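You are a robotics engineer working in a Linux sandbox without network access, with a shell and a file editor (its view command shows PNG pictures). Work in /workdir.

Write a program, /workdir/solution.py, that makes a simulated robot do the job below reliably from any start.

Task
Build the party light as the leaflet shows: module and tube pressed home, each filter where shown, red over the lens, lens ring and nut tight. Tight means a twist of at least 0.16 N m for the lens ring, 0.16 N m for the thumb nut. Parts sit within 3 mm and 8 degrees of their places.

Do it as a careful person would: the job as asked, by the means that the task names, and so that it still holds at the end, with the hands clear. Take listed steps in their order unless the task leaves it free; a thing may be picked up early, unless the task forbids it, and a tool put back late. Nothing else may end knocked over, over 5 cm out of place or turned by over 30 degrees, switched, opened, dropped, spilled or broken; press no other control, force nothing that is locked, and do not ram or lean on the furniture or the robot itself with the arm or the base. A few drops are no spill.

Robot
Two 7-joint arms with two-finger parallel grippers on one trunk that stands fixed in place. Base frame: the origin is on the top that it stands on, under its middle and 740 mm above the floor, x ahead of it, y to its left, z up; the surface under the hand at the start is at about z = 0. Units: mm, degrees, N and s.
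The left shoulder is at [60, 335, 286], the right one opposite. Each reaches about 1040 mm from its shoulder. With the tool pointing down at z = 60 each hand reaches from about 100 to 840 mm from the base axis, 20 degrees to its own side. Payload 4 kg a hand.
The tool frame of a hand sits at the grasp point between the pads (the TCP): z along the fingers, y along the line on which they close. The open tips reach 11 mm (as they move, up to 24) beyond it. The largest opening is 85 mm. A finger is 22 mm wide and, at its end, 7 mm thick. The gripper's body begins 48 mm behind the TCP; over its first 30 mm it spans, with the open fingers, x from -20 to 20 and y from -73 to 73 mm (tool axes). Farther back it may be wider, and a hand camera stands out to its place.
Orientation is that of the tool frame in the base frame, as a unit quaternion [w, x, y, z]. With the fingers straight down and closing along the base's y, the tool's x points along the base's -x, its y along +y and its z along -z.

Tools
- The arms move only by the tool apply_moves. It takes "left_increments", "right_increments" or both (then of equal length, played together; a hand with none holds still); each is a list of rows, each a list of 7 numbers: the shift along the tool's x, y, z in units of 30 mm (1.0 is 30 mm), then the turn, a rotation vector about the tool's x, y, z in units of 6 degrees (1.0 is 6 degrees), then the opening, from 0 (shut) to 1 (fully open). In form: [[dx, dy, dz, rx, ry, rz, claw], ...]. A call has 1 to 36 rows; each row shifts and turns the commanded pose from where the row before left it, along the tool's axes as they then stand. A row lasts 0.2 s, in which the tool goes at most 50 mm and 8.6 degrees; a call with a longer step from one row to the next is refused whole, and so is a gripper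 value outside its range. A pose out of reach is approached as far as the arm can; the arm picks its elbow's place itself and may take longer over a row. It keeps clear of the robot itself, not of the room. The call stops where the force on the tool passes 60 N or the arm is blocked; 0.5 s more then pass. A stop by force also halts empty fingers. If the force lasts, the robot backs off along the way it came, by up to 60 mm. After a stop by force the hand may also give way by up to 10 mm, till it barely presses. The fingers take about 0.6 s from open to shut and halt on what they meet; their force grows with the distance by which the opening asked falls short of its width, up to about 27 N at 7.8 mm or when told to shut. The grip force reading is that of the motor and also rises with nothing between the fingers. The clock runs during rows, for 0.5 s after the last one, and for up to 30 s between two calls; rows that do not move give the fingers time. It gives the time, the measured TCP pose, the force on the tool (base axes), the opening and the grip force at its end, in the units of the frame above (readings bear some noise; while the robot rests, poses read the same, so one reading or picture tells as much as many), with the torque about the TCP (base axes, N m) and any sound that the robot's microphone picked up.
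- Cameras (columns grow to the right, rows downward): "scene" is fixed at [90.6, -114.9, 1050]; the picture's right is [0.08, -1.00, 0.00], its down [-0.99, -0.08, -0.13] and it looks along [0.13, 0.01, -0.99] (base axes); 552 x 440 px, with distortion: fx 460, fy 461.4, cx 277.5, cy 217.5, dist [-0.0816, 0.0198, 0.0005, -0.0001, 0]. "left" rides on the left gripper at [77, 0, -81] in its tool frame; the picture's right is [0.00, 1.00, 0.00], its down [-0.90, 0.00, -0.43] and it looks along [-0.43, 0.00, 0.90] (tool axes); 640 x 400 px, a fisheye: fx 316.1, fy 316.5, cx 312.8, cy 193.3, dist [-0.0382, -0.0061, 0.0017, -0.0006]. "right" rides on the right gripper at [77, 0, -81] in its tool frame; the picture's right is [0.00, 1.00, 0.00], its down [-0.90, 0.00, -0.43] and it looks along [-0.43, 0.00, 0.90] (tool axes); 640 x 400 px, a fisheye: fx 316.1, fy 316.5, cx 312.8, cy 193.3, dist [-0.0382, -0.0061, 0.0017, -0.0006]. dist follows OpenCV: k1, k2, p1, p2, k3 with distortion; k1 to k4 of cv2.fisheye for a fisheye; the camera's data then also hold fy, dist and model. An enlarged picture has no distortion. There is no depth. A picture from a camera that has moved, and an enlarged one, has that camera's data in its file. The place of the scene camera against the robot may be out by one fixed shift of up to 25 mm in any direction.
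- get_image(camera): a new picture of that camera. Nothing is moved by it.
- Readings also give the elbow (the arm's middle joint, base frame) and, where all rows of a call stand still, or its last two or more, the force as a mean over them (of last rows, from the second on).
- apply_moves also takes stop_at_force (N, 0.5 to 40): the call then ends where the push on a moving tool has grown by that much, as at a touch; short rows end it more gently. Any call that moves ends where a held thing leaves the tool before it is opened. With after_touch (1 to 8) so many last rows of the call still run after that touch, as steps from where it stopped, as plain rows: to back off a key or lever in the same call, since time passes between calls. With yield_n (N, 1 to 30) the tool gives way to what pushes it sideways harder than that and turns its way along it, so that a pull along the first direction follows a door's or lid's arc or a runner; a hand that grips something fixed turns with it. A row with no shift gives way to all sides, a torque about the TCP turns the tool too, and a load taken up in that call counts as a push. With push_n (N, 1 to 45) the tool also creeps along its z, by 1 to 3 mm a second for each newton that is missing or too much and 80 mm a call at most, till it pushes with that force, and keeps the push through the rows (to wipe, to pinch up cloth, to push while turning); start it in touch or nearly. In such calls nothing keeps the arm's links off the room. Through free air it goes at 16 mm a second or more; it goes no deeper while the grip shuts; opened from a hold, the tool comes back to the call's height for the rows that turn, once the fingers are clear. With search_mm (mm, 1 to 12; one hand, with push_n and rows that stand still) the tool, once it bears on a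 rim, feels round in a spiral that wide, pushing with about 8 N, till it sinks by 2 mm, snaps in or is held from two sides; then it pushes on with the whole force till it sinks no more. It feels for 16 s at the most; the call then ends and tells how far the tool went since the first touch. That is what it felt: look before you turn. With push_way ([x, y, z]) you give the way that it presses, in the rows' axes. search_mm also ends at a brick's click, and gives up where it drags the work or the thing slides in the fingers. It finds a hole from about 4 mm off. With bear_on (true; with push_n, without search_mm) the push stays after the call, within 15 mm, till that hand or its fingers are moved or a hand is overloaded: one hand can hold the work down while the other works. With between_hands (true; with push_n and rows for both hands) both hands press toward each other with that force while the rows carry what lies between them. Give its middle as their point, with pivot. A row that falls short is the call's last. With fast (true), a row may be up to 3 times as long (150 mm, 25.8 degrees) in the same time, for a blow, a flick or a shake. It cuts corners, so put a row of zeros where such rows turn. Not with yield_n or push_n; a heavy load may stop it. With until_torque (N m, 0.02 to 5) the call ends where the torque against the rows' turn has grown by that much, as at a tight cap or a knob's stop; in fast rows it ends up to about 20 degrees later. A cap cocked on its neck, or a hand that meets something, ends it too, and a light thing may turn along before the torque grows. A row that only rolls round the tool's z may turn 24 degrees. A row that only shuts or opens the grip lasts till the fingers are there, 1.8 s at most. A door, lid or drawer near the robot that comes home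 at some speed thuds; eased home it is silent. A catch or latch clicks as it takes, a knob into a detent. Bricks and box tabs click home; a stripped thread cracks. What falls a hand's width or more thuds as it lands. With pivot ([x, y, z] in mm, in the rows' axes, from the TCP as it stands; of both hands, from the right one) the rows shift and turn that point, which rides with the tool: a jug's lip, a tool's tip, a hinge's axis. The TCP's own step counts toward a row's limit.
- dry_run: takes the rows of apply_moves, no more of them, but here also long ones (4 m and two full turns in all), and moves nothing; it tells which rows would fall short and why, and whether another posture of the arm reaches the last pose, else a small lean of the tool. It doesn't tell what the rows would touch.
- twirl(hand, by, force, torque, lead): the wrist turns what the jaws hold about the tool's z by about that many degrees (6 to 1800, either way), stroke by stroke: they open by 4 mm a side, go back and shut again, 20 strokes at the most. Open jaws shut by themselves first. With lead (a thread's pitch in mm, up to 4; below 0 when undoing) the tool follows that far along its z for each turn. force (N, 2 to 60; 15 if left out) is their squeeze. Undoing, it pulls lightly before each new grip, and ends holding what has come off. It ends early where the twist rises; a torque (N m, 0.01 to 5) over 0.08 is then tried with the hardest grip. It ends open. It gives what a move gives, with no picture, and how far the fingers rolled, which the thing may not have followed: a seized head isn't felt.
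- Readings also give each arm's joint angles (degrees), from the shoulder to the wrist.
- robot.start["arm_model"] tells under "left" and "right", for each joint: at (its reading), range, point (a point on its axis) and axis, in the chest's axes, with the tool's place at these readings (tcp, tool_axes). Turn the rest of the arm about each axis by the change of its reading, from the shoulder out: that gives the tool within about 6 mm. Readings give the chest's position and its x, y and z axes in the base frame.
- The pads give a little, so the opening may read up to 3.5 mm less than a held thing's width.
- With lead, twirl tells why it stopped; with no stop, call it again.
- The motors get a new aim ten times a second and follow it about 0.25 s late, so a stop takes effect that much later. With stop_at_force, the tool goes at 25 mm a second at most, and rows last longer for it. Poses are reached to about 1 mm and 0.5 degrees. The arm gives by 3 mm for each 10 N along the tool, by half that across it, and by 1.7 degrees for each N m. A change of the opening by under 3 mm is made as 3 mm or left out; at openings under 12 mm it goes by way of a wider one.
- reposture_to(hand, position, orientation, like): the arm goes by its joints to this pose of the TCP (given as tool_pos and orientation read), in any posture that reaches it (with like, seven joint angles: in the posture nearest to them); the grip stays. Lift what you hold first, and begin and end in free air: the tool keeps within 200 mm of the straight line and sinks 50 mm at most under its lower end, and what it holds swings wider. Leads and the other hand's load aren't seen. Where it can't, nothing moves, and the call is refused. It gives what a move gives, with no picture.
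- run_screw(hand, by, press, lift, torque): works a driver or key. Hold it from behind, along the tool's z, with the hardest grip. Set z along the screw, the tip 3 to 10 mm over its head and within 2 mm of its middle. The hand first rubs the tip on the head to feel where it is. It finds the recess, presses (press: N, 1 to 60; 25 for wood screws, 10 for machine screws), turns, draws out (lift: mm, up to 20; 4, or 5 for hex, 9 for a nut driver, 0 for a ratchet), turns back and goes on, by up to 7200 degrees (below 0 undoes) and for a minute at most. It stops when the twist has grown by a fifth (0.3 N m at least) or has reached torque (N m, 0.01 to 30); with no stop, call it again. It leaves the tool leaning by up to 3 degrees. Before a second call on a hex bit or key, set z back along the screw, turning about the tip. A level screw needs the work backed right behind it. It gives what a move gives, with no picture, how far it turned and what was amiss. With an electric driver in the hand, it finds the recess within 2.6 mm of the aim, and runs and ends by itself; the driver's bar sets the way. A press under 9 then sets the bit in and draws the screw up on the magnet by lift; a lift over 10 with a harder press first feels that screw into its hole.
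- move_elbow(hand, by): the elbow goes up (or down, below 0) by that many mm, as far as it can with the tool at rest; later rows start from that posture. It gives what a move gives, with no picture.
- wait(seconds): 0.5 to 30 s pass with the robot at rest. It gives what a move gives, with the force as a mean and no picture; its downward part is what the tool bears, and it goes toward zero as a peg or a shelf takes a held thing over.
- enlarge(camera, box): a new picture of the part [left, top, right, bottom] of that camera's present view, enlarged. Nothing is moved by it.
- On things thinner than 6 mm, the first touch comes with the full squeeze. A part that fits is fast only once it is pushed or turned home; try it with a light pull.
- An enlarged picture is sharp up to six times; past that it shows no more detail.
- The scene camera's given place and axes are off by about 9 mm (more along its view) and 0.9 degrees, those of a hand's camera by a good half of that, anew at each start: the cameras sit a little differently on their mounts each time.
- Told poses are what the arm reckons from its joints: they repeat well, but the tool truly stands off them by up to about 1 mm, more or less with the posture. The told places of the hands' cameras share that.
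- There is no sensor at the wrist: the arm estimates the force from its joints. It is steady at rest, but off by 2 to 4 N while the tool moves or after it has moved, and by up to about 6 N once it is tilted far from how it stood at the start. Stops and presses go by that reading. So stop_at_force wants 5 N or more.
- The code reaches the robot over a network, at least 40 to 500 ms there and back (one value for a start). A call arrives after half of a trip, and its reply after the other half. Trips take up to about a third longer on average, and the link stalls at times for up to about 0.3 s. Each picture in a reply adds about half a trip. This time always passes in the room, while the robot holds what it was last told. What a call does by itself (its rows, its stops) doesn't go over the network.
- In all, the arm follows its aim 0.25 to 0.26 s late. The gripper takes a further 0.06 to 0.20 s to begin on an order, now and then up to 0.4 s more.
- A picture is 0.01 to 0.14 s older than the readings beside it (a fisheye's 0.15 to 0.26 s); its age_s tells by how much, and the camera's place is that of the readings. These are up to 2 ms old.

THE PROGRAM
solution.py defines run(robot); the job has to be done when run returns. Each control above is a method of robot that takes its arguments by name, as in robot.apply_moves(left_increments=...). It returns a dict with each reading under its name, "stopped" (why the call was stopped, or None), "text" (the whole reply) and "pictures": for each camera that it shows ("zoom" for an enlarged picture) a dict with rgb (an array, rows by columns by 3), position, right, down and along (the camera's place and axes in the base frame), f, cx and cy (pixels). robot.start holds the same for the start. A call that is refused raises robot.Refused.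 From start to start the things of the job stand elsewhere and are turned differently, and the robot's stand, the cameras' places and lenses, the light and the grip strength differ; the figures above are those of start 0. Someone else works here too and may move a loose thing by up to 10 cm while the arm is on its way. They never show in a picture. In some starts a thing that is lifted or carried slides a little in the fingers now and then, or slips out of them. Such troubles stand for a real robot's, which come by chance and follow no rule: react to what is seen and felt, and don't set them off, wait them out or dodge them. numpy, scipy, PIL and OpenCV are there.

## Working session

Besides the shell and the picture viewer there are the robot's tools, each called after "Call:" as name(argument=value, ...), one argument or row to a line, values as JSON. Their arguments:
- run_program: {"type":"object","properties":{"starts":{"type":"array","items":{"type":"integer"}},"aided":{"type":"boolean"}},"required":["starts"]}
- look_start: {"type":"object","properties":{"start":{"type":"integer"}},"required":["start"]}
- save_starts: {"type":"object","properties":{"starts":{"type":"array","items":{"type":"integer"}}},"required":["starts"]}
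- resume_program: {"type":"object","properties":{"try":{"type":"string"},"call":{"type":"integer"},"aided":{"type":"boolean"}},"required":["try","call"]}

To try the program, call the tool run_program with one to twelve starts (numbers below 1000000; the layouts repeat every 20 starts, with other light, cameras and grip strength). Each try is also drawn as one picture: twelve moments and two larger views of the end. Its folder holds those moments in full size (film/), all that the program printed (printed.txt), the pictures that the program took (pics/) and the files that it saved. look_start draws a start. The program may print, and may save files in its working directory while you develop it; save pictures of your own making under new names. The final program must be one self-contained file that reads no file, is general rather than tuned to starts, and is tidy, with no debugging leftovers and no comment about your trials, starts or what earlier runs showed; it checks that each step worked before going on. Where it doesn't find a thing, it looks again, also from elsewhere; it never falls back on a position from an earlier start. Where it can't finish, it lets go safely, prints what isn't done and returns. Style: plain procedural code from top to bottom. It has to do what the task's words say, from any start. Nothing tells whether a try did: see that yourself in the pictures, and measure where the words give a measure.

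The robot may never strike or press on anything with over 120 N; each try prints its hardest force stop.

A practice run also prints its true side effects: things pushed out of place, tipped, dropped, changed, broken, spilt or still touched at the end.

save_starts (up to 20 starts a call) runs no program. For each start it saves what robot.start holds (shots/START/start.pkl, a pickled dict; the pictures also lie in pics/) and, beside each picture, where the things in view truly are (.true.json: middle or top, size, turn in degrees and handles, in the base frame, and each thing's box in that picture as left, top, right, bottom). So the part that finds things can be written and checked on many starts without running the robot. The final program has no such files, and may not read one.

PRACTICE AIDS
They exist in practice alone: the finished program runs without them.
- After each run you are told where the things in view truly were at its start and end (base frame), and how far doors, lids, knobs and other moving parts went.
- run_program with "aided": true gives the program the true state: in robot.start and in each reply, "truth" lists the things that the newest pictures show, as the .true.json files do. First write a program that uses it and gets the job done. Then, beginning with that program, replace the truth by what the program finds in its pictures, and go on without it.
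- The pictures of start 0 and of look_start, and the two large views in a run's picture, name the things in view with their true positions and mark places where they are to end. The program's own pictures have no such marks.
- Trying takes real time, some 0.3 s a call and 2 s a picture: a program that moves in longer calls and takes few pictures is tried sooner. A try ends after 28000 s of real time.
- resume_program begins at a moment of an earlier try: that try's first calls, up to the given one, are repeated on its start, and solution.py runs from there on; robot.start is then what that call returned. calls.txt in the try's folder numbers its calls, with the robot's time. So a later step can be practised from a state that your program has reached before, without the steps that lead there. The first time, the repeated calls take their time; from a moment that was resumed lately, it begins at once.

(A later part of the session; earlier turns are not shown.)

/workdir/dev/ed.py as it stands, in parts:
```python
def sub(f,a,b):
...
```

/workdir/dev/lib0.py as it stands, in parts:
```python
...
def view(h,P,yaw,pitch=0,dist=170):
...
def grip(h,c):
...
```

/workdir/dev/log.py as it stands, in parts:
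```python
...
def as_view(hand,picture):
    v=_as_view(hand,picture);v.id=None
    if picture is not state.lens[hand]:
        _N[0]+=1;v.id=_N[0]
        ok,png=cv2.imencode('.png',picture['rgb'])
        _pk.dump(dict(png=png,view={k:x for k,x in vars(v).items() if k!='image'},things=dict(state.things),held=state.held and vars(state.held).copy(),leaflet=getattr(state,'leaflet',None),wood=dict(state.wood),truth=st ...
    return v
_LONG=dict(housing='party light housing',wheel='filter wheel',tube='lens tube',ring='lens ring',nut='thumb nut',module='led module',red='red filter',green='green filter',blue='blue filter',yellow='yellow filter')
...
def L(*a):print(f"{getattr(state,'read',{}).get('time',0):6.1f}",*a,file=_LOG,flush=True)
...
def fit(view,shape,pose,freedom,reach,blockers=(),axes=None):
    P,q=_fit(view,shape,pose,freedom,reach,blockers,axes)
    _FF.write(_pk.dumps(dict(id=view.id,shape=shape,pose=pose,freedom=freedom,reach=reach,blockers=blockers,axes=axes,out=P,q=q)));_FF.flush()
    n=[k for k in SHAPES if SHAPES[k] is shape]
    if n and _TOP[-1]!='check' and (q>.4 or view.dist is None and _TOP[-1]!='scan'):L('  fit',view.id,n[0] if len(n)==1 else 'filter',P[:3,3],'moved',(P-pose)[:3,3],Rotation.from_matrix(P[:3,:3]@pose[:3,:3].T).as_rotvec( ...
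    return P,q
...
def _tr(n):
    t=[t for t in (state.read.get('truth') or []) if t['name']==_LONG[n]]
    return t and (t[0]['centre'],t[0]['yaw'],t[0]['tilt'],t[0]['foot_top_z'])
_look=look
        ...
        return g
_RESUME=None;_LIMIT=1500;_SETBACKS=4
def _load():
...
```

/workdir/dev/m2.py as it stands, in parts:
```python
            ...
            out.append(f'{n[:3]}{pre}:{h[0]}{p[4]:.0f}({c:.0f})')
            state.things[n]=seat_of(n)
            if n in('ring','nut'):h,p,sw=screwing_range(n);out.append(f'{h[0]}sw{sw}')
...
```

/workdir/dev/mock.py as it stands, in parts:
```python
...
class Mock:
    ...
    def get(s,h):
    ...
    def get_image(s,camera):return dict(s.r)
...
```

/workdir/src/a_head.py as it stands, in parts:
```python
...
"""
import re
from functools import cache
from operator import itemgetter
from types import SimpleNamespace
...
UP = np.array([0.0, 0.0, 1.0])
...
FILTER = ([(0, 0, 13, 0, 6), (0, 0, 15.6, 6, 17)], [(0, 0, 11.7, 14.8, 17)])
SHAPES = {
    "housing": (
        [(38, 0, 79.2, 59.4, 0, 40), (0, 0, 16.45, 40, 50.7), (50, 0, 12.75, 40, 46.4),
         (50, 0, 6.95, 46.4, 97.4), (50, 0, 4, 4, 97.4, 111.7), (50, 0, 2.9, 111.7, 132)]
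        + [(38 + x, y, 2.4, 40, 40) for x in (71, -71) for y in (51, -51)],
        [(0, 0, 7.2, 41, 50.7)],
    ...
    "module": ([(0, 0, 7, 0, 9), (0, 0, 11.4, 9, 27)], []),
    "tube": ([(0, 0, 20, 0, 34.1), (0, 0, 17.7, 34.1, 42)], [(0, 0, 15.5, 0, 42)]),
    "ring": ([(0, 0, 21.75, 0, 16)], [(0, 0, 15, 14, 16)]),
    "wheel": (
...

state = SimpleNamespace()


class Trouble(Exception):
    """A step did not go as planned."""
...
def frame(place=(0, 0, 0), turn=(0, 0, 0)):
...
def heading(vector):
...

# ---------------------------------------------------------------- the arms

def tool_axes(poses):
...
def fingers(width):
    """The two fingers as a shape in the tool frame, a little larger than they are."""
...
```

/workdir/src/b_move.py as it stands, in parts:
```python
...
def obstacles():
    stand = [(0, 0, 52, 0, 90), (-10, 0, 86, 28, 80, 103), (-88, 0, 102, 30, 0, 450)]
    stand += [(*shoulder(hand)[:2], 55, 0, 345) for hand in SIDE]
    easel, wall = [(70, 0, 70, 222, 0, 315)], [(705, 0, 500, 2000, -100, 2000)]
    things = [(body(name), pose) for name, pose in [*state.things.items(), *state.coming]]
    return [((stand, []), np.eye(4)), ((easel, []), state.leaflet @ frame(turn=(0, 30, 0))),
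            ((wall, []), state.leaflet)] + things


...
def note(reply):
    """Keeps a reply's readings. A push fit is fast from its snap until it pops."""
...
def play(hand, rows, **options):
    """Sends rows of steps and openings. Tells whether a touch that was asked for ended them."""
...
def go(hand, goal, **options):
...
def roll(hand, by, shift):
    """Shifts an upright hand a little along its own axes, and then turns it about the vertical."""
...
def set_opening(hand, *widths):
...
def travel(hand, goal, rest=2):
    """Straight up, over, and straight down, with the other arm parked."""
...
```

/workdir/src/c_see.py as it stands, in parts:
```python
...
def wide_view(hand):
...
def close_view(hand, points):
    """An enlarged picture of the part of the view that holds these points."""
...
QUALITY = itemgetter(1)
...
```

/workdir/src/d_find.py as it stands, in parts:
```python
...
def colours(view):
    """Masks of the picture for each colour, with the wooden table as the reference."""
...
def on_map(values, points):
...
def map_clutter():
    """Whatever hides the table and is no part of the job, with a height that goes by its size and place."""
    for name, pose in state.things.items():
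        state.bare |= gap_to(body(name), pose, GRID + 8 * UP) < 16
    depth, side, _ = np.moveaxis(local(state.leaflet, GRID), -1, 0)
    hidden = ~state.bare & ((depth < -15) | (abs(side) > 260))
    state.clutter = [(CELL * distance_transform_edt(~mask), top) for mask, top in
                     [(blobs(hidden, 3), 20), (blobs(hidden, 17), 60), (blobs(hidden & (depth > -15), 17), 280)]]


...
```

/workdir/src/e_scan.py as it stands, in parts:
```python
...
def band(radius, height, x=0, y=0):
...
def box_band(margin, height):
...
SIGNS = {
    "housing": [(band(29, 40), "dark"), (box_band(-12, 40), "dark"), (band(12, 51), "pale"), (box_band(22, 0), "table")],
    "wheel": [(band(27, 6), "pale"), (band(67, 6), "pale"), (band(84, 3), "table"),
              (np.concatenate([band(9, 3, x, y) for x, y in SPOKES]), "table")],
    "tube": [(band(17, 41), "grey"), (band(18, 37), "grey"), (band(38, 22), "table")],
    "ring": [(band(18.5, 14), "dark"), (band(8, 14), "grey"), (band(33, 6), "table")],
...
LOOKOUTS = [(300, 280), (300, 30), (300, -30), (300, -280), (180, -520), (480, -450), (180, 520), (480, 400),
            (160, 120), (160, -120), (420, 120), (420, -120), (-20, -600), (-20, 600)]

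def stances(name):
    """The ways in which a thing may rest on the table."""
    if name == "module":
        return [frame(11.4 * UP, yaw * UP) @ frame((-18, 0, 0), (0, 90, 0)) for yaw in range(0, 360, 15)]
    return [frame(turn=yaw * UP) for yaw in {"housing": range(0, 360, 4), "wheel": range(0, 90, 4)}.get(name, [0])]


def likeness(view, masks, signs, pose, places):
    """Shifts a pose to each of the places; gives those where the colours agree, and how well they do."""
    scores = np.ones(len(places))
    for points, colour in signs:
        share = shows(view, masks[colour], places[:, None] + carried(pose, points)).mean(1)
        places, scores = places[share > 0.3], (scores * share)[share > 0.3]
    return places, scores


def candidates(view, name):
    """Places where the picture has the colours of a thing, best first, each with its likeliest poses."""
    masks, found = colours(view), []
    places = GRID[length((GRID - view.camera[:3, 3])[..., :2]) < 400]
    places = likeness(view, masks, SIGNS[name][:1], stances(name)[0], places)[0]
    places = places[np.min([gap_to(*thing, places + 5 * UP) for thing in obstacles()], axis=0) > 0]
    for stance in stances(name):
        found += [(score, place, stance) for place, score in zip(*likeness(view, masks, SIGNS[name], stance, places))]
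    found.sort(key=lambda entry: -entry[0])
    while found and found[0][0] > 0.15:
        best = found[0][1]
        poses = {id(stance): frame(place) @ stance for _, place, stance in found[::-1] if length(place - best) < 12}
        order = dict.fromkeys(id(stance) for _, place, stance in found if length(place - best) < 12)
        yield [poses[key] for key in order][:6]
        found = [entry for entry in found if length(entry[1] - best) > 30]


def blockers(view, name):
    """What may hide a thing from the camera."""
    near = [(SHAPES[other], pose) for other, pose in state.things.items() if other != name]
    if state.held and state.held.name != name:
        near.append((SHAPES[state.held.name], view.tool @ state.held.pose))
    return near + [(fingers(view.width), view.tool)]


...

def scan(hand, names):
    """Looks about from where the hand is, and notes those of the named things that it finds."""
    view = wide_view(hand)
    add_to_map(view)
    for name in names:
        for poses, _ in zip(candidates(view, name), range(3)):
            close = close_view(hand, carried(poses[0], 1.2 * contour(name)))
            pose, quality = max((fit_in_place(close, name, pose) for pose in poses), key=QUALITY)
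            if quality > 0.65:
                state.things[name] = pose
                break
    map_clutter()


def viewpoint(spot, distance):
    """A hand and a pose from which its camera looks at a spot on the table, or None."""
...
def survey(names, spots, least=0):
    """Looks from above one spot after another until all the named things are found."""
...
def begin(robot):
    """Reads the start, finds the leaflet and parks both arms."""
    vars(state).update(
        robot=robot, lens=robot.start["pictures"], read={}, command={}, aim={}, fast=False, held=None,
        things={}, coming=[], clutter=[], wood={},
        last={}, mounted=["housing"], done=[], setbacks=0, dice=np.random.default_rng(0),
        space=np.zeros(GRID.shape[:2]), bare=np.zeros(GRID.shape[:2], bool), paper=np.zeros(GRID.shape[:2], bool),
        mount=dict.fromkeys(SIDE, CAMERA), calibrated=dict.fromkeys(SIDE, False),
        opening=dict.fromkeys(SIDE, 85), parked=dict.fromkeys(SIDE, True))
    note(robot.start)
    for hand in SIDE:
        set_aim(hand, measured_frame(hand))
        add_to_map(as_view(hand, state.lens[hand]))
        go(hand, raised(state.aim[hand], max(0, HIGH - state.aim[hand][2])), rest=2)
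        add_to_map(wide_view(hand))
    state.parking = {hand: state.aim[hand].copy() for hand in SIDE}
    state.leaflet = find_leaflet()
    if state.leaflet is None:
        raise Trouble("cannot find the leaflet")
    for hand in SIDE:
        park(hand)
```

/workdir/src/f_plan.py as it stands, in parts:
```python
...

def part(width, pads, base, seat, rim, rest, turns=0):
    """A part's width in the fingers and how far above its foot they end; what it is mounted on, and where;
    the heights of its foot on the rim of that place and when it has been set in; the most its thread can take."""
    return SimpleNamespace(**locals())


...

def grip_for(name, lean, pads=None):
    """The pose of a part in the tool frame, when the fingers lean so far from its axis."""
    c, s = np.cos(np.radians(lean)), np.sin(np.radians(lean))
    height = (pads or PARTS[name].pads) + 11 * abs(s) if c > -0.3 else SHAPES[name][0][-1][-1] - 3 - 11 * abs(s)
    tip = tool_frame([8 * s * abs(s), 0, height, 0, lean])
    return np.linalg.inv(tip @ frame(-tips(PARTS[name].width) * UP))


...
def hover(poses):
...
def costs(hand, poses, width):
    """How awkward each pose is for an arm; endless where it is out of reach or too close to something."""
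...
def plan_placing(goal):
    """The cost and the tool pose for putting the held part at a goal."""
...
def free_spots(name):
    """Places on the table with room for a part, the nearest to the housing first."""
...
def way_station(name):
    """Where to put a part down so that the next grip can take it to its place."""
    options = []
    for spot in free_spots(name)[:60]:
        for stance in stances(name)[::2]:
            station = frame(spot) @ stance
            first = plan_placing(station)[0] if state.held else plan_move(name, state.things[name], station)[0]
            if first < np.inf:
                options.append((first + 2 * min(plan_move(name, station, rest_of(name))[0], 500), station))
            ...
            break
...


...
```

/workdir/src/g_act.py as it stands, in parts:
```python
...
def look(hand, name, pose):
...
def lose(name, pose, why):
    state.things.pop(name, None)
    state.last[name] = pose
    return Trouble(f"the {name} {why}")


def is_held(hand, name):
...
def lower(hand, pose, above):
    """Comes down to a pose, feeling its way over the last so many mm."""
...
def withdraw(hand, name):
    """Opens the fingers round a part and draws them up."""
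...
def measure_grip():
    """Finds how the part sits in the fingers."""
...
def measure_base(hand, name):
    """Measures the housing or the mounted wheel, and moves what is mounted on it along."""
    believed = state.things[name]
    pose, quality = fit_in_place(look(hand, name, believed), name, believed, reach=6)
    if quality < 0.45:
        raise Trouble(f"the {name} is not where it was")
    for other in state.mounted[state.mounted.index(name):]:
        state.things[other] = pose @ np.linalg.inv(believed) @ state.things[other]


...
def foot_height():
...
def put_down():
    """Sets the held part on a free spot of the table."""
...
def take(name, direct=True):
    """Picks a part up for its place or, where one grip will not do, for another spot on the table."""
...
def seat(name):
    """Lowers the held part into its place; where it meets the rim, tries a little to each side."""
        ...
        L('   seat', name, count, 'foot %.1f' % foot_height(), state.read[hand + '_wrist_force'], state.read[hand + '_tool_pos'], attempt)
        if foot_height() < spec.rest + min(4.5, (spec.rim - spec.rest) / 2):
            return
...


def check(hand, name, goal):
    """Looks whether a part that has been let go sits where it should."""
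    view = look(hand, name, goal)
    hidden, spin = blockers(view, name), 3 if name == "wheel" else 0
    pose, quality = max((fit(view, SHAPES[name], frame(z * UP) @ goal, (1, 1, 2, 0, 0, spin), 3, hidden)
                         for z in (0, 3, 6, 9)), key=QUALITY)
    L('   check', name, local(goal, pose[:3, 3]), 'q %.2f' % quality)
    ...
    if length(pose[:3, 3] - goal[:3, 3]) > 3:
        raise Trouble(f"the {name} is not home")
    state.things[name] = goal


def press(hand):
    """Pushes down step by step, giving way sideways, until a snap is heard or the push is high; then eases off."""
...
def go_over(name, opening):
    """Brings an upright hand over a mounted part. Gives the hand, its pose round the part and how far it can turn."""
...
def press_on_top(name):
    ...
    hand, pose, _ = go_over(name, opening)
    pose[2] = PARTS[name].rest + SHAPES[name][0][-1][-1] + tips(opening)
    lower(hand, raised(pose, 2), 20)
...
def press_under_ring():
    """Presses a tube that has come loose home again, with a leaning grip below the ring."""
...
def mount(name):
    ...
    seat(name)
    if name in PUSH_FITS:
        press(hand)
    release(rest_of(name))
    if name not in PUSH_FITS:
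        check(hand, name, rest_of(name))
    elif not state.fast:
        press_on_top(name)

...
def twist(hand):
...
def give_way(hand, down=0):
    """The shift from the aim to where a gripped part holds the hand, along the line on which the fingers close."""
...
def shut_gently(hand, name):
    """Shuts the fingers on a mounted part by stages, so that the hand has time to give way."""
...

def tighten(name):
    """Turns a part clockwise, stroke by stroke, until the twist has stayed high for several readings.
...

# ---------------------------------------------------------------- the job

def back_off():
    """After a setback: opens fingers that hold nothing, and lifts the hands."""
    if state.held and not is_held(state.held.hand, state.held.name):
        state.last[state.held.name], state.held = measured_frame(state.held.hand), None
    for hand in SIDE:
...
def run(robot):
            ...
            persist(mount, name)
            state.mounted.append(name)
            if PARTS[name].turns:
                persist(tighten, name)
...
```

View /workdir/pics/a.png

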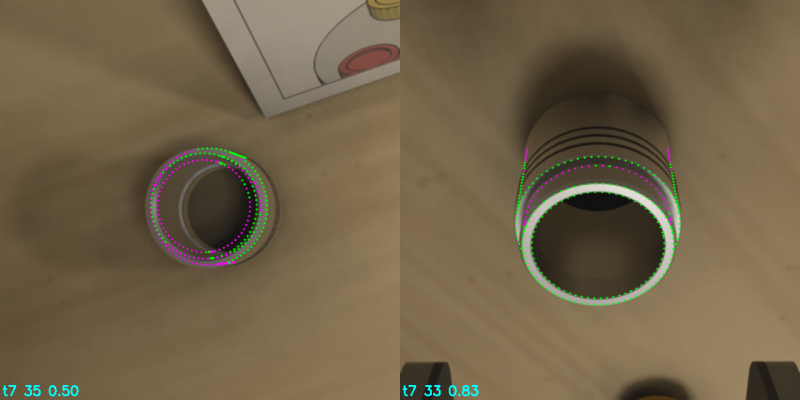

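```bash
cd /workdir; cat > /tmp/e.py <<'EOF'
exec(open('/workdir/dev/ed.py').read())
# ---- head: parts table moves up front
s=open('/workdir/src/f_plan.py').read()
a=s.index('def part(');b=s.index('def grip_for')
s=s[:a]+s[b:]
open('/workdir/src/f_plan.py','w').write(s)
sub('a_head.py','''state = SimpleNamespace()
''','''# A part's width in the fingers and how far above its foot they end; what it is mounted on, and where;
# the heights of its foot on the rim of that place and when it has been set in; the turn that its thread takes.
Part = namedtuple("Part", "width pads base seat rim rest thread", defaults=[0])
PARTS = {
    "module": Part(22.8, 11, "housing", (0, 0, 41.5), 51, 42.5),
    "tube": Part(40.2, 14, "housing", (0, 0, 40), 51, 41),
    "ring": Part(43.8, 4, "housing", (0, 0, 74), 82, 78.2, 1050),
    "wheel": Part(24.6, 8, "housing", (50, 0, 97.4), 132, 97.4),
    "red": Part(31.6, 8.5, "wheel", (-50, 0, 0), 103.4, 97.4),
    "yellow": Part(31.6, 8.5, "wheel", (0, 50, 0), 103.4, 97.4),
    "blue": Part(31.6, 8.5, "wheel", (50, 0, 0), 103.4, 97.4),
    "green": Part(31.6, 8.5, "wheel", (0, -50, 0), 103.4, 97.4),
    "nut": Part(28.2, 4, "wheel", (0, 0, 24), 132, 127, 2350),
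}
PUSH_FITS, FILTERS = ("module", "tube"), ("red", "yellow", "blue", "green")
SPARE = 12

state = SimpleNamespace()
''')
sub('a_head.py','import re\n','import re\nfrom collections import namedtuple\n')
sub('a_head.py','[(0, 0, 15.5, 0, 42)]),','[(0, 0, 15.5, 0, 42), (0, 0, 16.9, 0, 11)]),')
sub('a_head.py','[(0, 0, 15, 14, 16)]),','[(0, 0, 15, 14, 16), (0, 0, 18.2, 0, 12)]),')
sub('a_head.py','''# ---------------------------------------------------------------- the arms
''','''def height(name):
    return max(solid[-1] for solid in SHAPES[name][0])


def seat_of(name, housing=None):
    """Where a part belongs; the wheel is taken as it stands within its play."""
    if name == "housing":
        return state.things[name] if housing is None else housing
    pose = seat_of(PARTS[name].base, housing) @ frame(PARTS[name].seat)
    return pose @ state.play if name == "wheel" else pose


def rest_of(name):
    """Where a part comes to rest when it is put in, before any pressing or screwing."""
    pose = seat_of(name)
    pose[2, 3] = PARTS[name].rest
    return pose


def known_things(housing=None):
    """The poses of the loose things and of those on the housing, as far as they are known."""
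    housing = state.things.get("housing") if housing is None else housing
    return state.things | {name: seat_of(name, housing) for name in state.mounted if housing is not None}


# ---------------------------------------------------------------- the arms
''')
sub('b_move.py','[*state.things.items(), *state.coming]','[*known_things().items(), *state.coming]')
sub('d_find.py','for name, pose in state.things.items():\n        state.bare','for name, pose in known_things().items():\n        state.bare')
s=open('/workdir/src/e_scan.py').read()
a=s.index('def stances');b=s.index('def likeness')
s=s[:a]+'''def lying(name):
    radius, foot, top = max(SHAPES[name][0], key=itemgetter(2))[2:]
    return [frame(radius * UP, yaw * UP) @ frame((-(foot + top) / 2, 0, 0), (0, 90, 0)) for yaw in range(0, 360, 15)]


def stances(name, fallen=False):
    """The ways in which a thing may rest on the table, as laid out or after a fall."""
    if name == "housing":
        return [frame(turn=yaw * UP) @ frame((-38, 0, 0)) for yaw in range(0, 360, 4)]
    if name == "wheel":
        return [frame(turn=yaw * UP) for yaw in range(0, 90, 4)]
    if fallen:
        return [frame(), frame(height(name) * UP, (180, 0, 0)), *lying(name)]
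    return lying(name) if name == "module" else [frame()]


def signs_of(name):
    if name != "housing" or not state.mounted:
        return SIGNS[name]
    if "wheel" not in state.mounted:
        return SIGNS[name][:-1]
    corners = np.array([(x, y, 40) for x, y in ((-34, 52), (-34, 36), (-22, 52), (-34, -52), (-34, -36), (-22, -52))])
    return [(band(27, 103, 50), "pale"), (band(68, 103, 50), "pale"), (corners, "dark"), (box_band(26, 0), "table")]


'''+s[b:]
s=s.replace('''[(band(29, 40), "dark"), (box_band(-12, 40), "dark"), (band(12, 51), "pale"), (box_band(22, 0), "table")],''','''[(band(48, 40, 38), "dark"), (box_band(-12, 40), "dark"), (box_band(22, 0), "table"),
                (band(12, 51), "pale")],''')
s=s.replace('likeness(view, masks, SIGNS[name][:1]','likeness(view, masks, signs[:1]').replace('likeness(view, masks, SIGNS[name], stance','likeness(view, masks, signs, stance').replace('masks, found = colours(view), []','masks, signs, found = colours(view), signs_of(name), []')
a=s.index('def blockers');b=s.index('def scan')
s=s[:a]+'''def fit_thing(view, name, pose, freedom, reach):
    """Fits a thing, leaving out what others hide of it. The filters in the wheel count as part of it."""
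    solids, hollows = SHAPES[name]
    others = known_things(pose if name == "housing" else None)
    others.pop(name, None)
    for other in [other for other in FILTERS if name == "wheel" and other in state.mounted]:
        spot = PARTS[other].seat[:2]
        solids = solids + [(*spot, *solid[2:]) for solid in FILTER[0]]
        hollows = [hollow for hollow in hollows if hollow[:2] != spot] + [(*spot, *FILTER[1][0][2:])]
        del others[other]
    if state.held:
        others[state.held.name] = view.tool @ state.held.pose
    hiding = [(SHAPES[other], place) for other, place in others.items()] + [(fingers(view.width), view.tool)]
    return fit(view, (solids, hollows), pose, freedom, reach, hiding)


def fit_in_place(view, name, pose, reach=10):
    """Fits a thing that keeps its height and its way of resting."""
    turn = 8 if name in ("housing", "wheel") or abs(pose[2, 2]) < 0.7 else 0
    return fit_thing(view, name, pose, (6, 6, 0, 0, 0, turn), reach)


'''+s[b:]
s=s.replace('mounted=["housing"], done=[],','mounted=[], play=frame(), turned=0, done=[],')
open('/workdir/src/e_scan.py','w').write(s)
sub('f_plan.py','SHAPES[name][0][-1][-1] - 3','height(name) - 3')
sub('f_plan.py','''    height = (pads or''','''    level = (pads or''')
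sub('f_plan.py','0, height, 0, lean]','0, level, 0, lean]')
sub('f_plan.py','''        for stance in stances(name)[::2]:''','''        for stance in (stances(name) if name == "wheel" or stands else lying(name))[::2]:''')
sub('f_plan.py','''    options = []
    for spot in free_spots''','''    tilt = state.held.pose[2, 2] if state.held else -state.things[name][2, 2]
    options, stands = [], name != "module" and tilt < 0.3
    for spot in free_spots''')
# ---- act
sub('g_act.py','''    believed = state.things[name]
    pose, quality = fit_in_place(look(hand, name, believed), name, believed, reach=6)
    if quality < 0.45:
        raise Trouble(f"the {name} is not where it was")
    for other in state.mounted[state.mounted.index(name):]:
        state.things[other] = pose @ np.linalg.inv(believed) @ state.things[other]
''','''    believed = seat_of(name)
    pose, quality = fit_in_place(look(hand, name, believed), name, believed, reach=6)
    if quality < 0.45:
        raise lose("housing", seat_of("housing"), "is not where it was")
    if name == "wheel":
        state.play = state.play @ np.linalg.inv(believed) @ pose
    else:
        state.things[name] = pose
''')
sub('g_act.py','"""Measures the housing or the mounted wheel, and moves what is mounted on it along."""','"""Measures the housing or the mounted wheel."""')
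sub('g_act.py','if foot_height() < spec.rest + min(4.5, (spec.rim - spec.rest) / 2):','if foot_height() < min(spec.rim - 2, spec.rest + 7):')
sub('g_act.py','''    view = look(hand, name, goal)
    hidden, spin = blockers(view, name), 3 if name == "wheel" else 0
    pose, quality = max((fit(view, SHAPES[name], frame(z * UP) @ goal, (1, 1, 2, 0, 0, spin), 3, hidden)
                         for z in (0, 3, 6, 9)), key=QUALITY)''','''    view, freedom = look(hand, name, goal), (1, 1, 2, 0, 0, 3 if name == "wheel" else 0)
    pose, quality = max((fit_thing(view, name, frame(z * UP) @ goal, freedom, 3) for z in (0, 3, 6, 9)), key=QUALITY)''')
sub('g_act.py','''is not home")
    state.things[name] = goal
''','''is not home")
''')
sub('g_act.py','SHAPES[name][0][-1][-1] + tips','height(name) + tips')
sub('g_act.py','''    if name in PUSH_FITS:
        press(hand)
    release''','''    if name in PUSH_FITS:
        press(hand)
        if not state.fast:
            measure_grip()
            if foot_height() > PARTS[name].rest + 4:
                raise Trouble(f"the {name} is stuck")
    release''')
s=open('/workdir/src/g_act.py').read()
a=s.index('def tighten');b=s.index('# ---------------------------------------------------------------- the job')
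s=s[:a]+'''def hard_twist(hand, name):
    """Turns a part a little with the hardest grip. Gives by how much the twist falls when the fingers open."""
    shut_gently(hand, name)
    roll(hand, -10, give_way(hand, 1))
    loaded = twist(hand)
    set_opening(hand, PARTS[name].width + 8)
    L('   hard %.2f -> %.2f  D %.2f' % (loaded, twist(hand), loaded - twist(hand)), state.read[hand + '_wrist_force'], state.read[hand + '_tool_pos'], state.aim[hand])
    drop = loaded - twist(hand)
    roll(hand, 10, (0, 0, -1))
    return drop


def tighten(name):
    """Runs a part down its thread with a light grip, which cannot lever the tube out, and then pulls it tight."""
    if name == "ring" and not state.fast:
        press_under_ring()
    spec = PARTS[name]
    hand, start, sweep = go_over(name, spec.width + 8)
    lower(hand, start, 25)
    while state.turned < spec.thread + 900:
        set_opening(hand, spec.width + 1, spec.width - 2.5)
        L('   light', state.read[hand + '_tool_pos'], state.aim[hand], state.read[hand + '_wrist_force'], state.read[hand + '_width'], state.read[hand + '_gripper_force'])
        roll(hand, -sweep, give_way(hand, 2))
        if not is_held(hand, name):
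            raise lose("housing", seat_of("housing"), "is not where it was")
        offset, loaded = give_way(hand, -2), twist(hand)
        set_opening(hand, spec.width + 8)
        L('   stroke', state.turned + sweep, '%.2f D %.2f' % (loaded, loaded - twist(hand)), np.array(offset))
        roll(hand, sweep, offset)
        state.turned += sweep
        tight = state.turned >= spec.thread and hard_twist(hand, name) > 0.08 and np.mean(
            [hard_twist(hand, name) for _ in range(3)]) > 0.1
        if name == "ring" and not state.fast:
            raise Trouble("the tube has come loose")
        if tight:
            go(hand, hover(state.aim[hand]), rest=2, step=15)
            measure_base(hand, spec.base)
            return check(hand, name, seat_of(name))
    raise Trouble(f"the {name} does not get tight")


def wheel_skew(hand):
    """How far the wheel is turned from where the red filter is right over the lens."""
    measure_base(hand, "housing")
    measure_base(hand, "wheel")
    L('   skew %.1f' % heading(state.play[:3, 0]))
    return heading(state.play[:3, 0])


def align(name):
    """Turns the wheel within its play until it is true."""
    hand, start, _ = go_over(name, PARTS[name].width + 8)
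    for _ in range(4):
        if abs(wheel_skew(hand)) < 1.2:
            return
        lower(hand, start, 25)
        shut_gently(hand, name)
        for _ in range(2):
            measure_base(hand, name)
            L('   in grip %.1f' % heading(state.play[:3, 0]))
            roll(hand, -np.clip(heading(state.play[:3, 0]), -6, 6), give_way(hand))
        withdraw(hand, name)
    raise Trouble("the wheel stays askew")


'''+s[b:]
s=s.replace('''            state.mounted.append(name)
            if PARTS[name].turns:''','''            state.things.pop(name, None)
            state.mounted.append(name)
            if PARTS[name].thread:
                state.turned = 0''')
s=s.replace('''                back_off()
            return action''','''                back_off()
            if "housing" not in state.things:
                find("housing")
            return action''')
open('/workdir/src/g_act.py','w').write(s)
sub('/workdir/dev/log.py',"n=[k for k in SHAPES if SHAPES[k] is shape]","n=[k for k in SHAPES if SHAPES[k][0][:2]==shape[0][:2]]")
sub('/workdir/dev/log.py',"things=dict(state.things),","things=dict(state.things),mounted=list(state.mounted),play=state.play,")
EOF
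python3 /tmp/e.py; sed -i 's/state.things\[n\]=seat_of(n)/state.things.pop(n)/g' dev/m2.py; sh dev/mk.sh;  python3 dev/m2.py 0 10 2>&1 | tail -5
cat > dev/x2.py <<'EOF'

def _truth(hand,name):
    T=note(state.robot.get_image(camera=hand)).get('truth') or []
    t=[t for t in T if t['name']==_LONG[name]]
    return t[0] if t else None
def run(robot):
    begin(robot);survey(list(SIGNS), LOOKOUTS, least=3)
    rng=np.random.default_rng(int(abs(state.aim['left'][0]*1000+state.things['red'][0,3]*1000)))
    names=['tube','ring','nut','module','red','yellow','blue','green'];rng.shuffle(names[:0])
    order=[*rng.permutation(['tube','ring','nut','module',str(rng.choice(FILTERS))])]*3
    for name in map(str,order):
        if state.read['time']>950:break
        if name not in state.things:continue
        try:
            back_off();state.setbacks=0
            take(name);hand=state.held.hand
            if plan_placing(rest_of(name))[0]==np.inf:
                L('REGRASP',name);put_down();take(name);hand=state.held.hand
            measure_grip()
            spots=free_spots(name);spots=spots[on_map(state.space,spots)>min(100,on_map(state.space,spots).max()-10)]
            for _ in range(60):
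                spot=spots[rng.integers(len(spots))]
                pose=np.r_[spot[:2],190,rng.uniform(-180,180),rng.uniform(-50,50)]
                if costs(hand,pose[None],60)[0]<np.inf:break
            travel(hand,pose);state.held=None;set_opening(hand,85);note(state.robot.wait(seconds=2))
            place=viewpoint(np.r_[spot[:2]+rng.normal(0,50,2),0],440) or viewpoint(np.r_[300,0,0.],440)
            travel(*place);hand=place[0];set_opening(hand,85)
            t=_truth(hand,name)
            if not t:L('GONE',name);continue
            w=wide_view(hand);c=np.r_[t['centre'][:2],0]+np.r_[rng.normal(0,2,2),0]
            v=close_view(hand,c+np.r_[band(PARTS[name].width*.75,0),band(PARTS[name].width*.75,height(name))])
            _TOP.append('check')
            r=sorted([fit_in_place(v,name,frame(c)@s) for s in stances(name,True)],key=QUALITY)[::-1];_TOP.pop()
            L('DROP',name,'views',w.id,v.id,t['centre'],t['tilt'],[(int(round(p[2,2])),round(float(q),2)) for p,q in r[:4]])
            want=round(np.cos(np.radians(t['tilt'])))
            p=[p for p,q in r if round(p[2,2])==want][0]
            if abs(t['tilt']-90*round(t['tilt']/90))<15 and t['foot_top_z'][0]<3:state.things[name]=p
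        except Trouble as e:
            L('FAILED',name,e)
            if state.held:
                try:back_off();state.held and put_down()
                except Trouble:state.held=None
def find(name):raise Trouble('lost')
EOF
sh dev/mk.sh dev/x2.py; sed -i 's/_SETBACKS=4/_SETBACKS=5/' dev/log.py
```

```text
0 mod[r0 -110>371,-124]:r-35(-6) tub:l0(-86) rin:r0(-109) lsw120 whe:l20(-58) red:l0(-100) yel:l0(-99) blu:l0(-100) gre:l0(-94) nut:r0(-109) lsw280 4
10 mod[r-10 -86>371,-244]:r45(49) tub:l-10(-56) rin:l0(-110) lsw120 whe:r10(-55) red:l20(-67) yel:r-30(3) blu:l0(-89) gre:l0(-100) nut:l0(-110) lsw280 5
```

Call:
run_program(
  starts=[1,3,6,13,14,17],
  aided=true,
)

```text
start 1: the program ran to its end; ended at 759 s after 314 calls; force stops 0; side effects: light nut was dropped, not set down; picture: runs/037_start1/film.png
truly, at the start (base frame, mm): party light housing middle [264.0, 35.0, 66.0], turned -5.0 degrees; filter wheel middle [387.0, -151.0, 12.0], turned -101.0 degrees; red filter middle [184.0, -321.0, 9.0], turned -81.0 degrees; green filter middle [399.0, 153.0, 9.0], turned 71.0 degrees; blue filter middle [173.0, -136.0, 9.0], turned 126.0 degrees; yellow filter middle [255.0, -149.0, 9.0], turned -130.0 degrees; led module middle [240.0, -70.0, 12.0], turned 75.0 degrees; lens tube middle [394.0, 78.0, 21.0], turned 109.0 degrees; lens ring middle [416.0, 307.0, 8.0], turned 87.0 degrees; thumb nut middle [334.0, 173.0, 8.0], turned -101.0 degrees; leaflet middle [600.0, 22.0, 133.0], turned -88.0 degrees; lamp holder block middle [245.0, 170.0, 8.0], turned -90.0 degrees; pitch knob middle [405.0, -400.0, 9.0], turned -90.0 degrees; volume knob middle [435.0, -440.0, 9.0], turned -90.0 degrees
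truly, at the end (base frame, mm): party light housing middle [264.0, 35.0, 66.0], turned -5.0 degrees; filter wheel middle [387.0, -151.0, 12.0], turned -101.0 degrees; red filter middle [328.0, 642.0, 9.0], turned -6.0 degrees; green filter middle [399.0, 153.0, 9.0], turned 71.0 degrees; blue filter middle [173.0, -136.0, 9.0], turned 126.0 degrees; yellow filter middle [255.0, -149.0, 9.0], turned -130.0 degrees; led module middle [345.0, 789.0, 14.0], turned -131.0 degrees; lens tube middle [641.0, 450.0, 21.0], turned -148.0 degrees; lens ring middle [512.0, 703.0, 8.0], turned 120.0 degrees; thumb nut middle [374.0, 414.0, 8.0], turned -118.0 degrees; turntable plinth middle [320.0, -740.0, 29.0], turned -90.0 degrees; lamp holder block middle [245.0, 170.0, 8.0], turned -90.0 degrees; platter middle [303.0, -485.0, 20.0], turned -90.0 degrees

start 3: the program ran to its end; ended at 614 s after 302 calls; force stops 0; side effects: none; picture: runs/037_start3/film.png
truly, at the start (base frame, mm): party light housing middle [386.0, 161.0, 66.0], turned -13.0 degrees; filter wheel middle [414.0, -161.0, 12.0], turned -135.0 degrees; red filter middle [154.0, -241.0, 9.0], turned -24.0 degrees; green filter middle [356.0, 279.0, 9.0], turned 48.0 degrees; blue filter middle [248.0, 15.0, 9.0], turned -103.0 degrees; yellow filter middle [219.0, 131.0, 9.0], turned 174.0 degrees; led module middle [451.0, 395.0, 12.0], turned -64.0 degrees; lens tube middle [314.0, 392.0, 21.0], turned 149.0 degrees; lens ring middle [427.0, 314.0, 8.0], turned -143.0 degrees; thumb nut middle [216.0, 201.0, 8.0], turned -120.0 degrees; leaflet middle [609.0, 179.0, 133.0], turned -89.0 degrees; lamp holder block middle [245.0, 270.0, 8.0], turned -90.0 degrees;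 pitch knob middle [405.0, -300.0, 9.0], turned -90.0 degrees; volume knob middle [435.0, -340.0, 9.0], turned -90.0 degrees
truly, at the end (base frame, mm): party light housing middle [386.0, 161.0, 66.0], turned -13.0 degrees; filter wheel middle [413.0, -161.0, 12.0], turned -135.0 degrees; red filter middle [476.0, 467.0, 9.0], turned 26.0 degrees; green filter middle [356.0, 279.0, 9.0], turned 48.0 degrees; blue filter middle [248.0, 15.0, 9.0], turned -103.0 degrees; yellow filter middle [219.0, 131.0, 9.0], turned 174.0 degrees; led module middle [101.0, -697.0, 14.0], turned -169.0 degrees; lens ring middle [153.0, 829.0, 8.0], turned -166.0 degrees; thumb nut middle [348.0, -21.0, 8.0], turned 94.0 degrees; turntable plinth middle [320.0, -640.0, 29.0], turned -90.0 degrees

start 6: the program ran to its end; ended at 360 s after 170 calls; force stops 0; side effects: none; picture: runs/037_start6/film.png
truly, at the start (base frame, mm): party light housing middle [197.0, 32.0, 66.0], turned -7.0 degrees; filter wheel middle [372.0, -267.0, 12.0], turned 87.0 degrees; red filter middle [143.0, -260.0, 9.0], turned 121.0 degrees; green filter middle [63.0, 146.0, 9.0], turned 105.0 degrees; blue filter middle [276.0, -99.0, 9.0], turned -149.0 degrees; yellow filter middle [394.0, -6.0, 9.0], turned -109.0 degrees; led module middle [324.0, 173.0, 12.0], turned -36.0 degrees; lens tube middle [306.0, 270.0, 21.0], turned -110.0 degrees; lens ring middle [423.0, 91.0, 8.0], turned -113.0 degrees; thumb nut middle [333.0, -29.0, 8.0], turned 59.0 degrees; leaflet middle [603.0, 66.0, 133.0], turned -94.0 degrees; pitch knob middle [405.0, -400.0, 9.0], turned -90.0 degrees; lamp holder block middle [245.0, 170.0, 8.0], turned -90.0 degrees; volume knob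 middle [435.0, -440.0, 9.0], turned -90.0 degrees; platter middle [303.0, -485.0, 20.0], turned -90.0 degrees; idler wheel middle [440.0, -500.0, 8.0], turned -90.0 degrees
truly, at the end (base frame, mm): party light housing middle [197.0, 32.0, 66.0], turned -7.0 degrees; filter wheel middle [372.0, -267.0, 12.0], turned 87.0 degrees; red filter middle [678.0, -513.0, 9.0], turned -121.0 degrees; green filter middle [63.0, 146.0, 9.0], turned 105.0 degrees; blue filter middle [276.0, -99.0, 9.0], turned -149.0 degrees; yellow filter middle [394.0, -6.0, 9.0], turned -109.0 degrees; led module middle [322.0, 627.0, 12.0], turned 17.0 degrees; lens tube middle [240.0, 272.0, 21.0], turned -111.0 degrees; lens ring middle [326.0, 575.0, 8.0], turned 13.0 degrees; thumb nut middle [433.0, -120.0, 8.0], turned -5.0 degrees; pitch knob middle [405.0, -400.0, 9.0], turned -90.0 degrees; volume knob middle [435.0, -440.0, 9.0], turned -90.0 degrees; idler wheel middle [440.0, -500.0, 8.0], turned -90.0 degrees; leaflet middle [604.0, 66.0, 133.0], turned -93.0 degrees; platter middle [303.0, -485.0, 20.0], turned -90.0 degrees

start 13: the program ran to its end; ended at 1038 s after 425 calls; force stops 0; side effects: light nut was dropped, not set down; picture: runs/037_start13/film.png
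truly, at the start (base frame, mm): party light housing middle [277.0, -82.0, 66.0], turned 91.0 degrees; filter wheel middle [311.0, -266.0, 12.0], turned 90.0 degrees; red filter middle [430.0, -10.0, 9.0], turned 152.0 degrees; green filter middle [374.0, 34.0, 9.0], turned 166.0 degrees; blue filter middle [153.0, -31.0, 9.0], turned -26.0 degrees; yellow filter middle [133.0, -279.0, 9.0], turned 27.0 degrees; led module middle [273.0, 224.0, 12.0], turned -66.0 degrees; lens tube middle [291.0, 88.0, 21.0], turned -139.0 degrees; lens ring middle [90.0, 202.0, 8.0], turned 98.0 degrees; thumb nut middle [354.0, 182.0, 8.0], turned 30.0 degrees; leaflet middle [570.0, -58.0, 133.0], turned -91.0 degrees; lamp holder block middle [195.0, 70.0, 8.0], turned -90.0 degrees
truly, at the end (base frame, mm): party light housing middle [277.0, -82.0, 66.0], turned 91.0 degrees; filter wheel middle [311.0, -266.0, 12.0], turned 90.0 degrees; red filter middle [430.0, -10.0, 9.0], turned 152.0 degrees; green filter middle [374.0, 34.0, 9.0], turned 166.0 degrees; blue filter middle [140.0, -140.0, 9.0], turned -61.0 degrees; yellow filter middle [133.0, -279.0, 9.0], turned 27.0 degrees; led module middle [422.0, 256.0, 12.0], turned -177.0 degrees; lens tube middle [70.0, -26.0, 20.0], turned -172.0 degrees; lens ring middle [544.0, -478.0, 8.0], turned -174.0 degrees; thumb nut middle [436.0, 536.0, 8.0], turned -75.0 degrees; platter middle [253.0, -585.0, 20.0], turned -90.0 degrees; turntable plinth middle [270.0, -840.0, 29.0], turned -90.0 degrees

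start 14: the program ran to its end; ended at 997 s after 426 calls; force stops 0; side effects: light nut was dropped, not set down; picture: runs/037_start14/film.png
truly, at the start (base frame, mm): party light housing middle [283.0, -100.0, 66.0], turned -164.0 degrees; filter wheel middle [395.0, -270.0, 12.0], turned -90.0 degrees; red filter middle [318.0, 84.0, 9.0], turned 101.0 degrees; green filter middle [399.0, 174.0, 9.0], turned -164.0 degrees; blue filter middle [430.0, 11.0, 9.0], turned 22.0 degrees; yellow filter middle [409.0, -417.0, 9.0], turned 10.0 degrees; led module middle [115.0, -25.0, 12.0], turned -128.0 degrees; lens tube middle [95.0, -115.0, 21.0], turned 62.0 degrees; lens ring middle [217.0, 162.0, 8.0], turned 79.0 degrees; thumb nut middle [241.0, 289.0, 8.0], turned 44.0 degrees; leaflet middle [592.0, -73.0, 133.0], turned -90.0 degrees; lamp holder block middle [245.0, 70.0, 8.0], turned -90.0 degrees; pitch knob middle [405.0, -500.0, 9.0], turned -90.0 degrees; volume knob middle [435.0, -540.0, 9.0], turned -90.0 degrees
truly, at the end (base frame, mm): party light housing middle [283.0, -100.0, 66.0], turned -164.0 degrees; filter wheel middle [395.0, -270.0, 12.0], turned -90.0 degrees; red filter middle [318.0, 84.0, 9.0], turned 101.0 degrees; green filter middle [400.0, 177.0, 9.0], turned -164.0 degrees; blue filter middle [430.0, 11.0, 9.0], turned 22.0 degrees; yellow filter middle [514.0, 476.0, 9.0], turned 166.0 degrees; led module middle [536.0, 125.0, 15.0], turned 164.0 degrees; lens tube middle [449.0, -519.0, 28.0], turned -117.0 degrees; lens ring middle [366.0, 117.0, 8.0], turned 113.0 degrees; thumb nut middle [365.0, 369.0, 15.0], turned -50.0 degrees; platter middle [303.0, -585.0, 20.0], turned -90.0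 degrees

start 17: the program ran to its end; ended at 543 s after 249 calls; force stops 0; side effects: none; picture: runs/037_start17/film.png
truly, at the start (base frame, mm): party light housing middle [413.0, 28.0, 66.0], turned 83.0 degrees; filter wheel middle [398.0, -276.0, 12.0], turned -114.0 degrees; red filter middle [95.0, -106.0, 9.0], turned -36.0 degrees; green filter middle [139.0, 168.0, 9.0], turned 95.0 degrees; blue filter middle [209.0, 63.0, 9.0], turned 107.0 degrees; yellow filter middle [285.0, -86.0, 9.0], turned -61.0 degrees; led module middle [168.0, -49.0, 12.0], turned 10.0 degrees; lens tube middle [294.0, 257.0, 21.0], turned -22.0 degrees; lens ring middle [282.0, 92.0, 8.0], turned -117.0 degrees; thumb nut middle [420.0, 333.0, 8.0], turned 25.0 degrees; leaflet middle [613.0, -6.0, 133.0], turned -91.0 degrees; lamp holder block middle [245.0, 170.0, 8.0], turned -90.0 degrees; pitch knob middle [405.0, -400.0, 9.0], turned -90.0 degrees; volume knob middle [435.0, -440.0, 9.0], turned -90.0 degrees
truly, at the end (base frame, mm): party light housing middle [413.0, 28.0, 66.0], turned 83.0 degrees; filter wheel middle [398.0, -276.0, 12.0], turned -114.0 degrees; red filter middle [678.0, 845.0, 9.0], turned -133.0 degrees; green filter middle [139.0, 168.0, 9.0], turned 95.0 degrees; blue filter middle [209.0, 63.0, 9.0], turned 107.0 degrees; yellow filter middle [285.0, -86.0, 9.0], turned -61.0 degrees; led module middle [352.0, 200.0, 12.0], turned 18.0 degrees; lens tube middle [371.0, 700.0, 21.0], turned 42.0 degrees; lens ring middle [223.0, 512.0, 8.0], turned 0.0 degrees; thumb nut middle [407.0, 937.0, 14.0], turned -152.0 degrees; turntable plinth middle [320.0, -740.0, 29.0], turned -90.0 degrees; platter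 middle [303.0, -485.0, 20.0], turned -90.0 degrees
```

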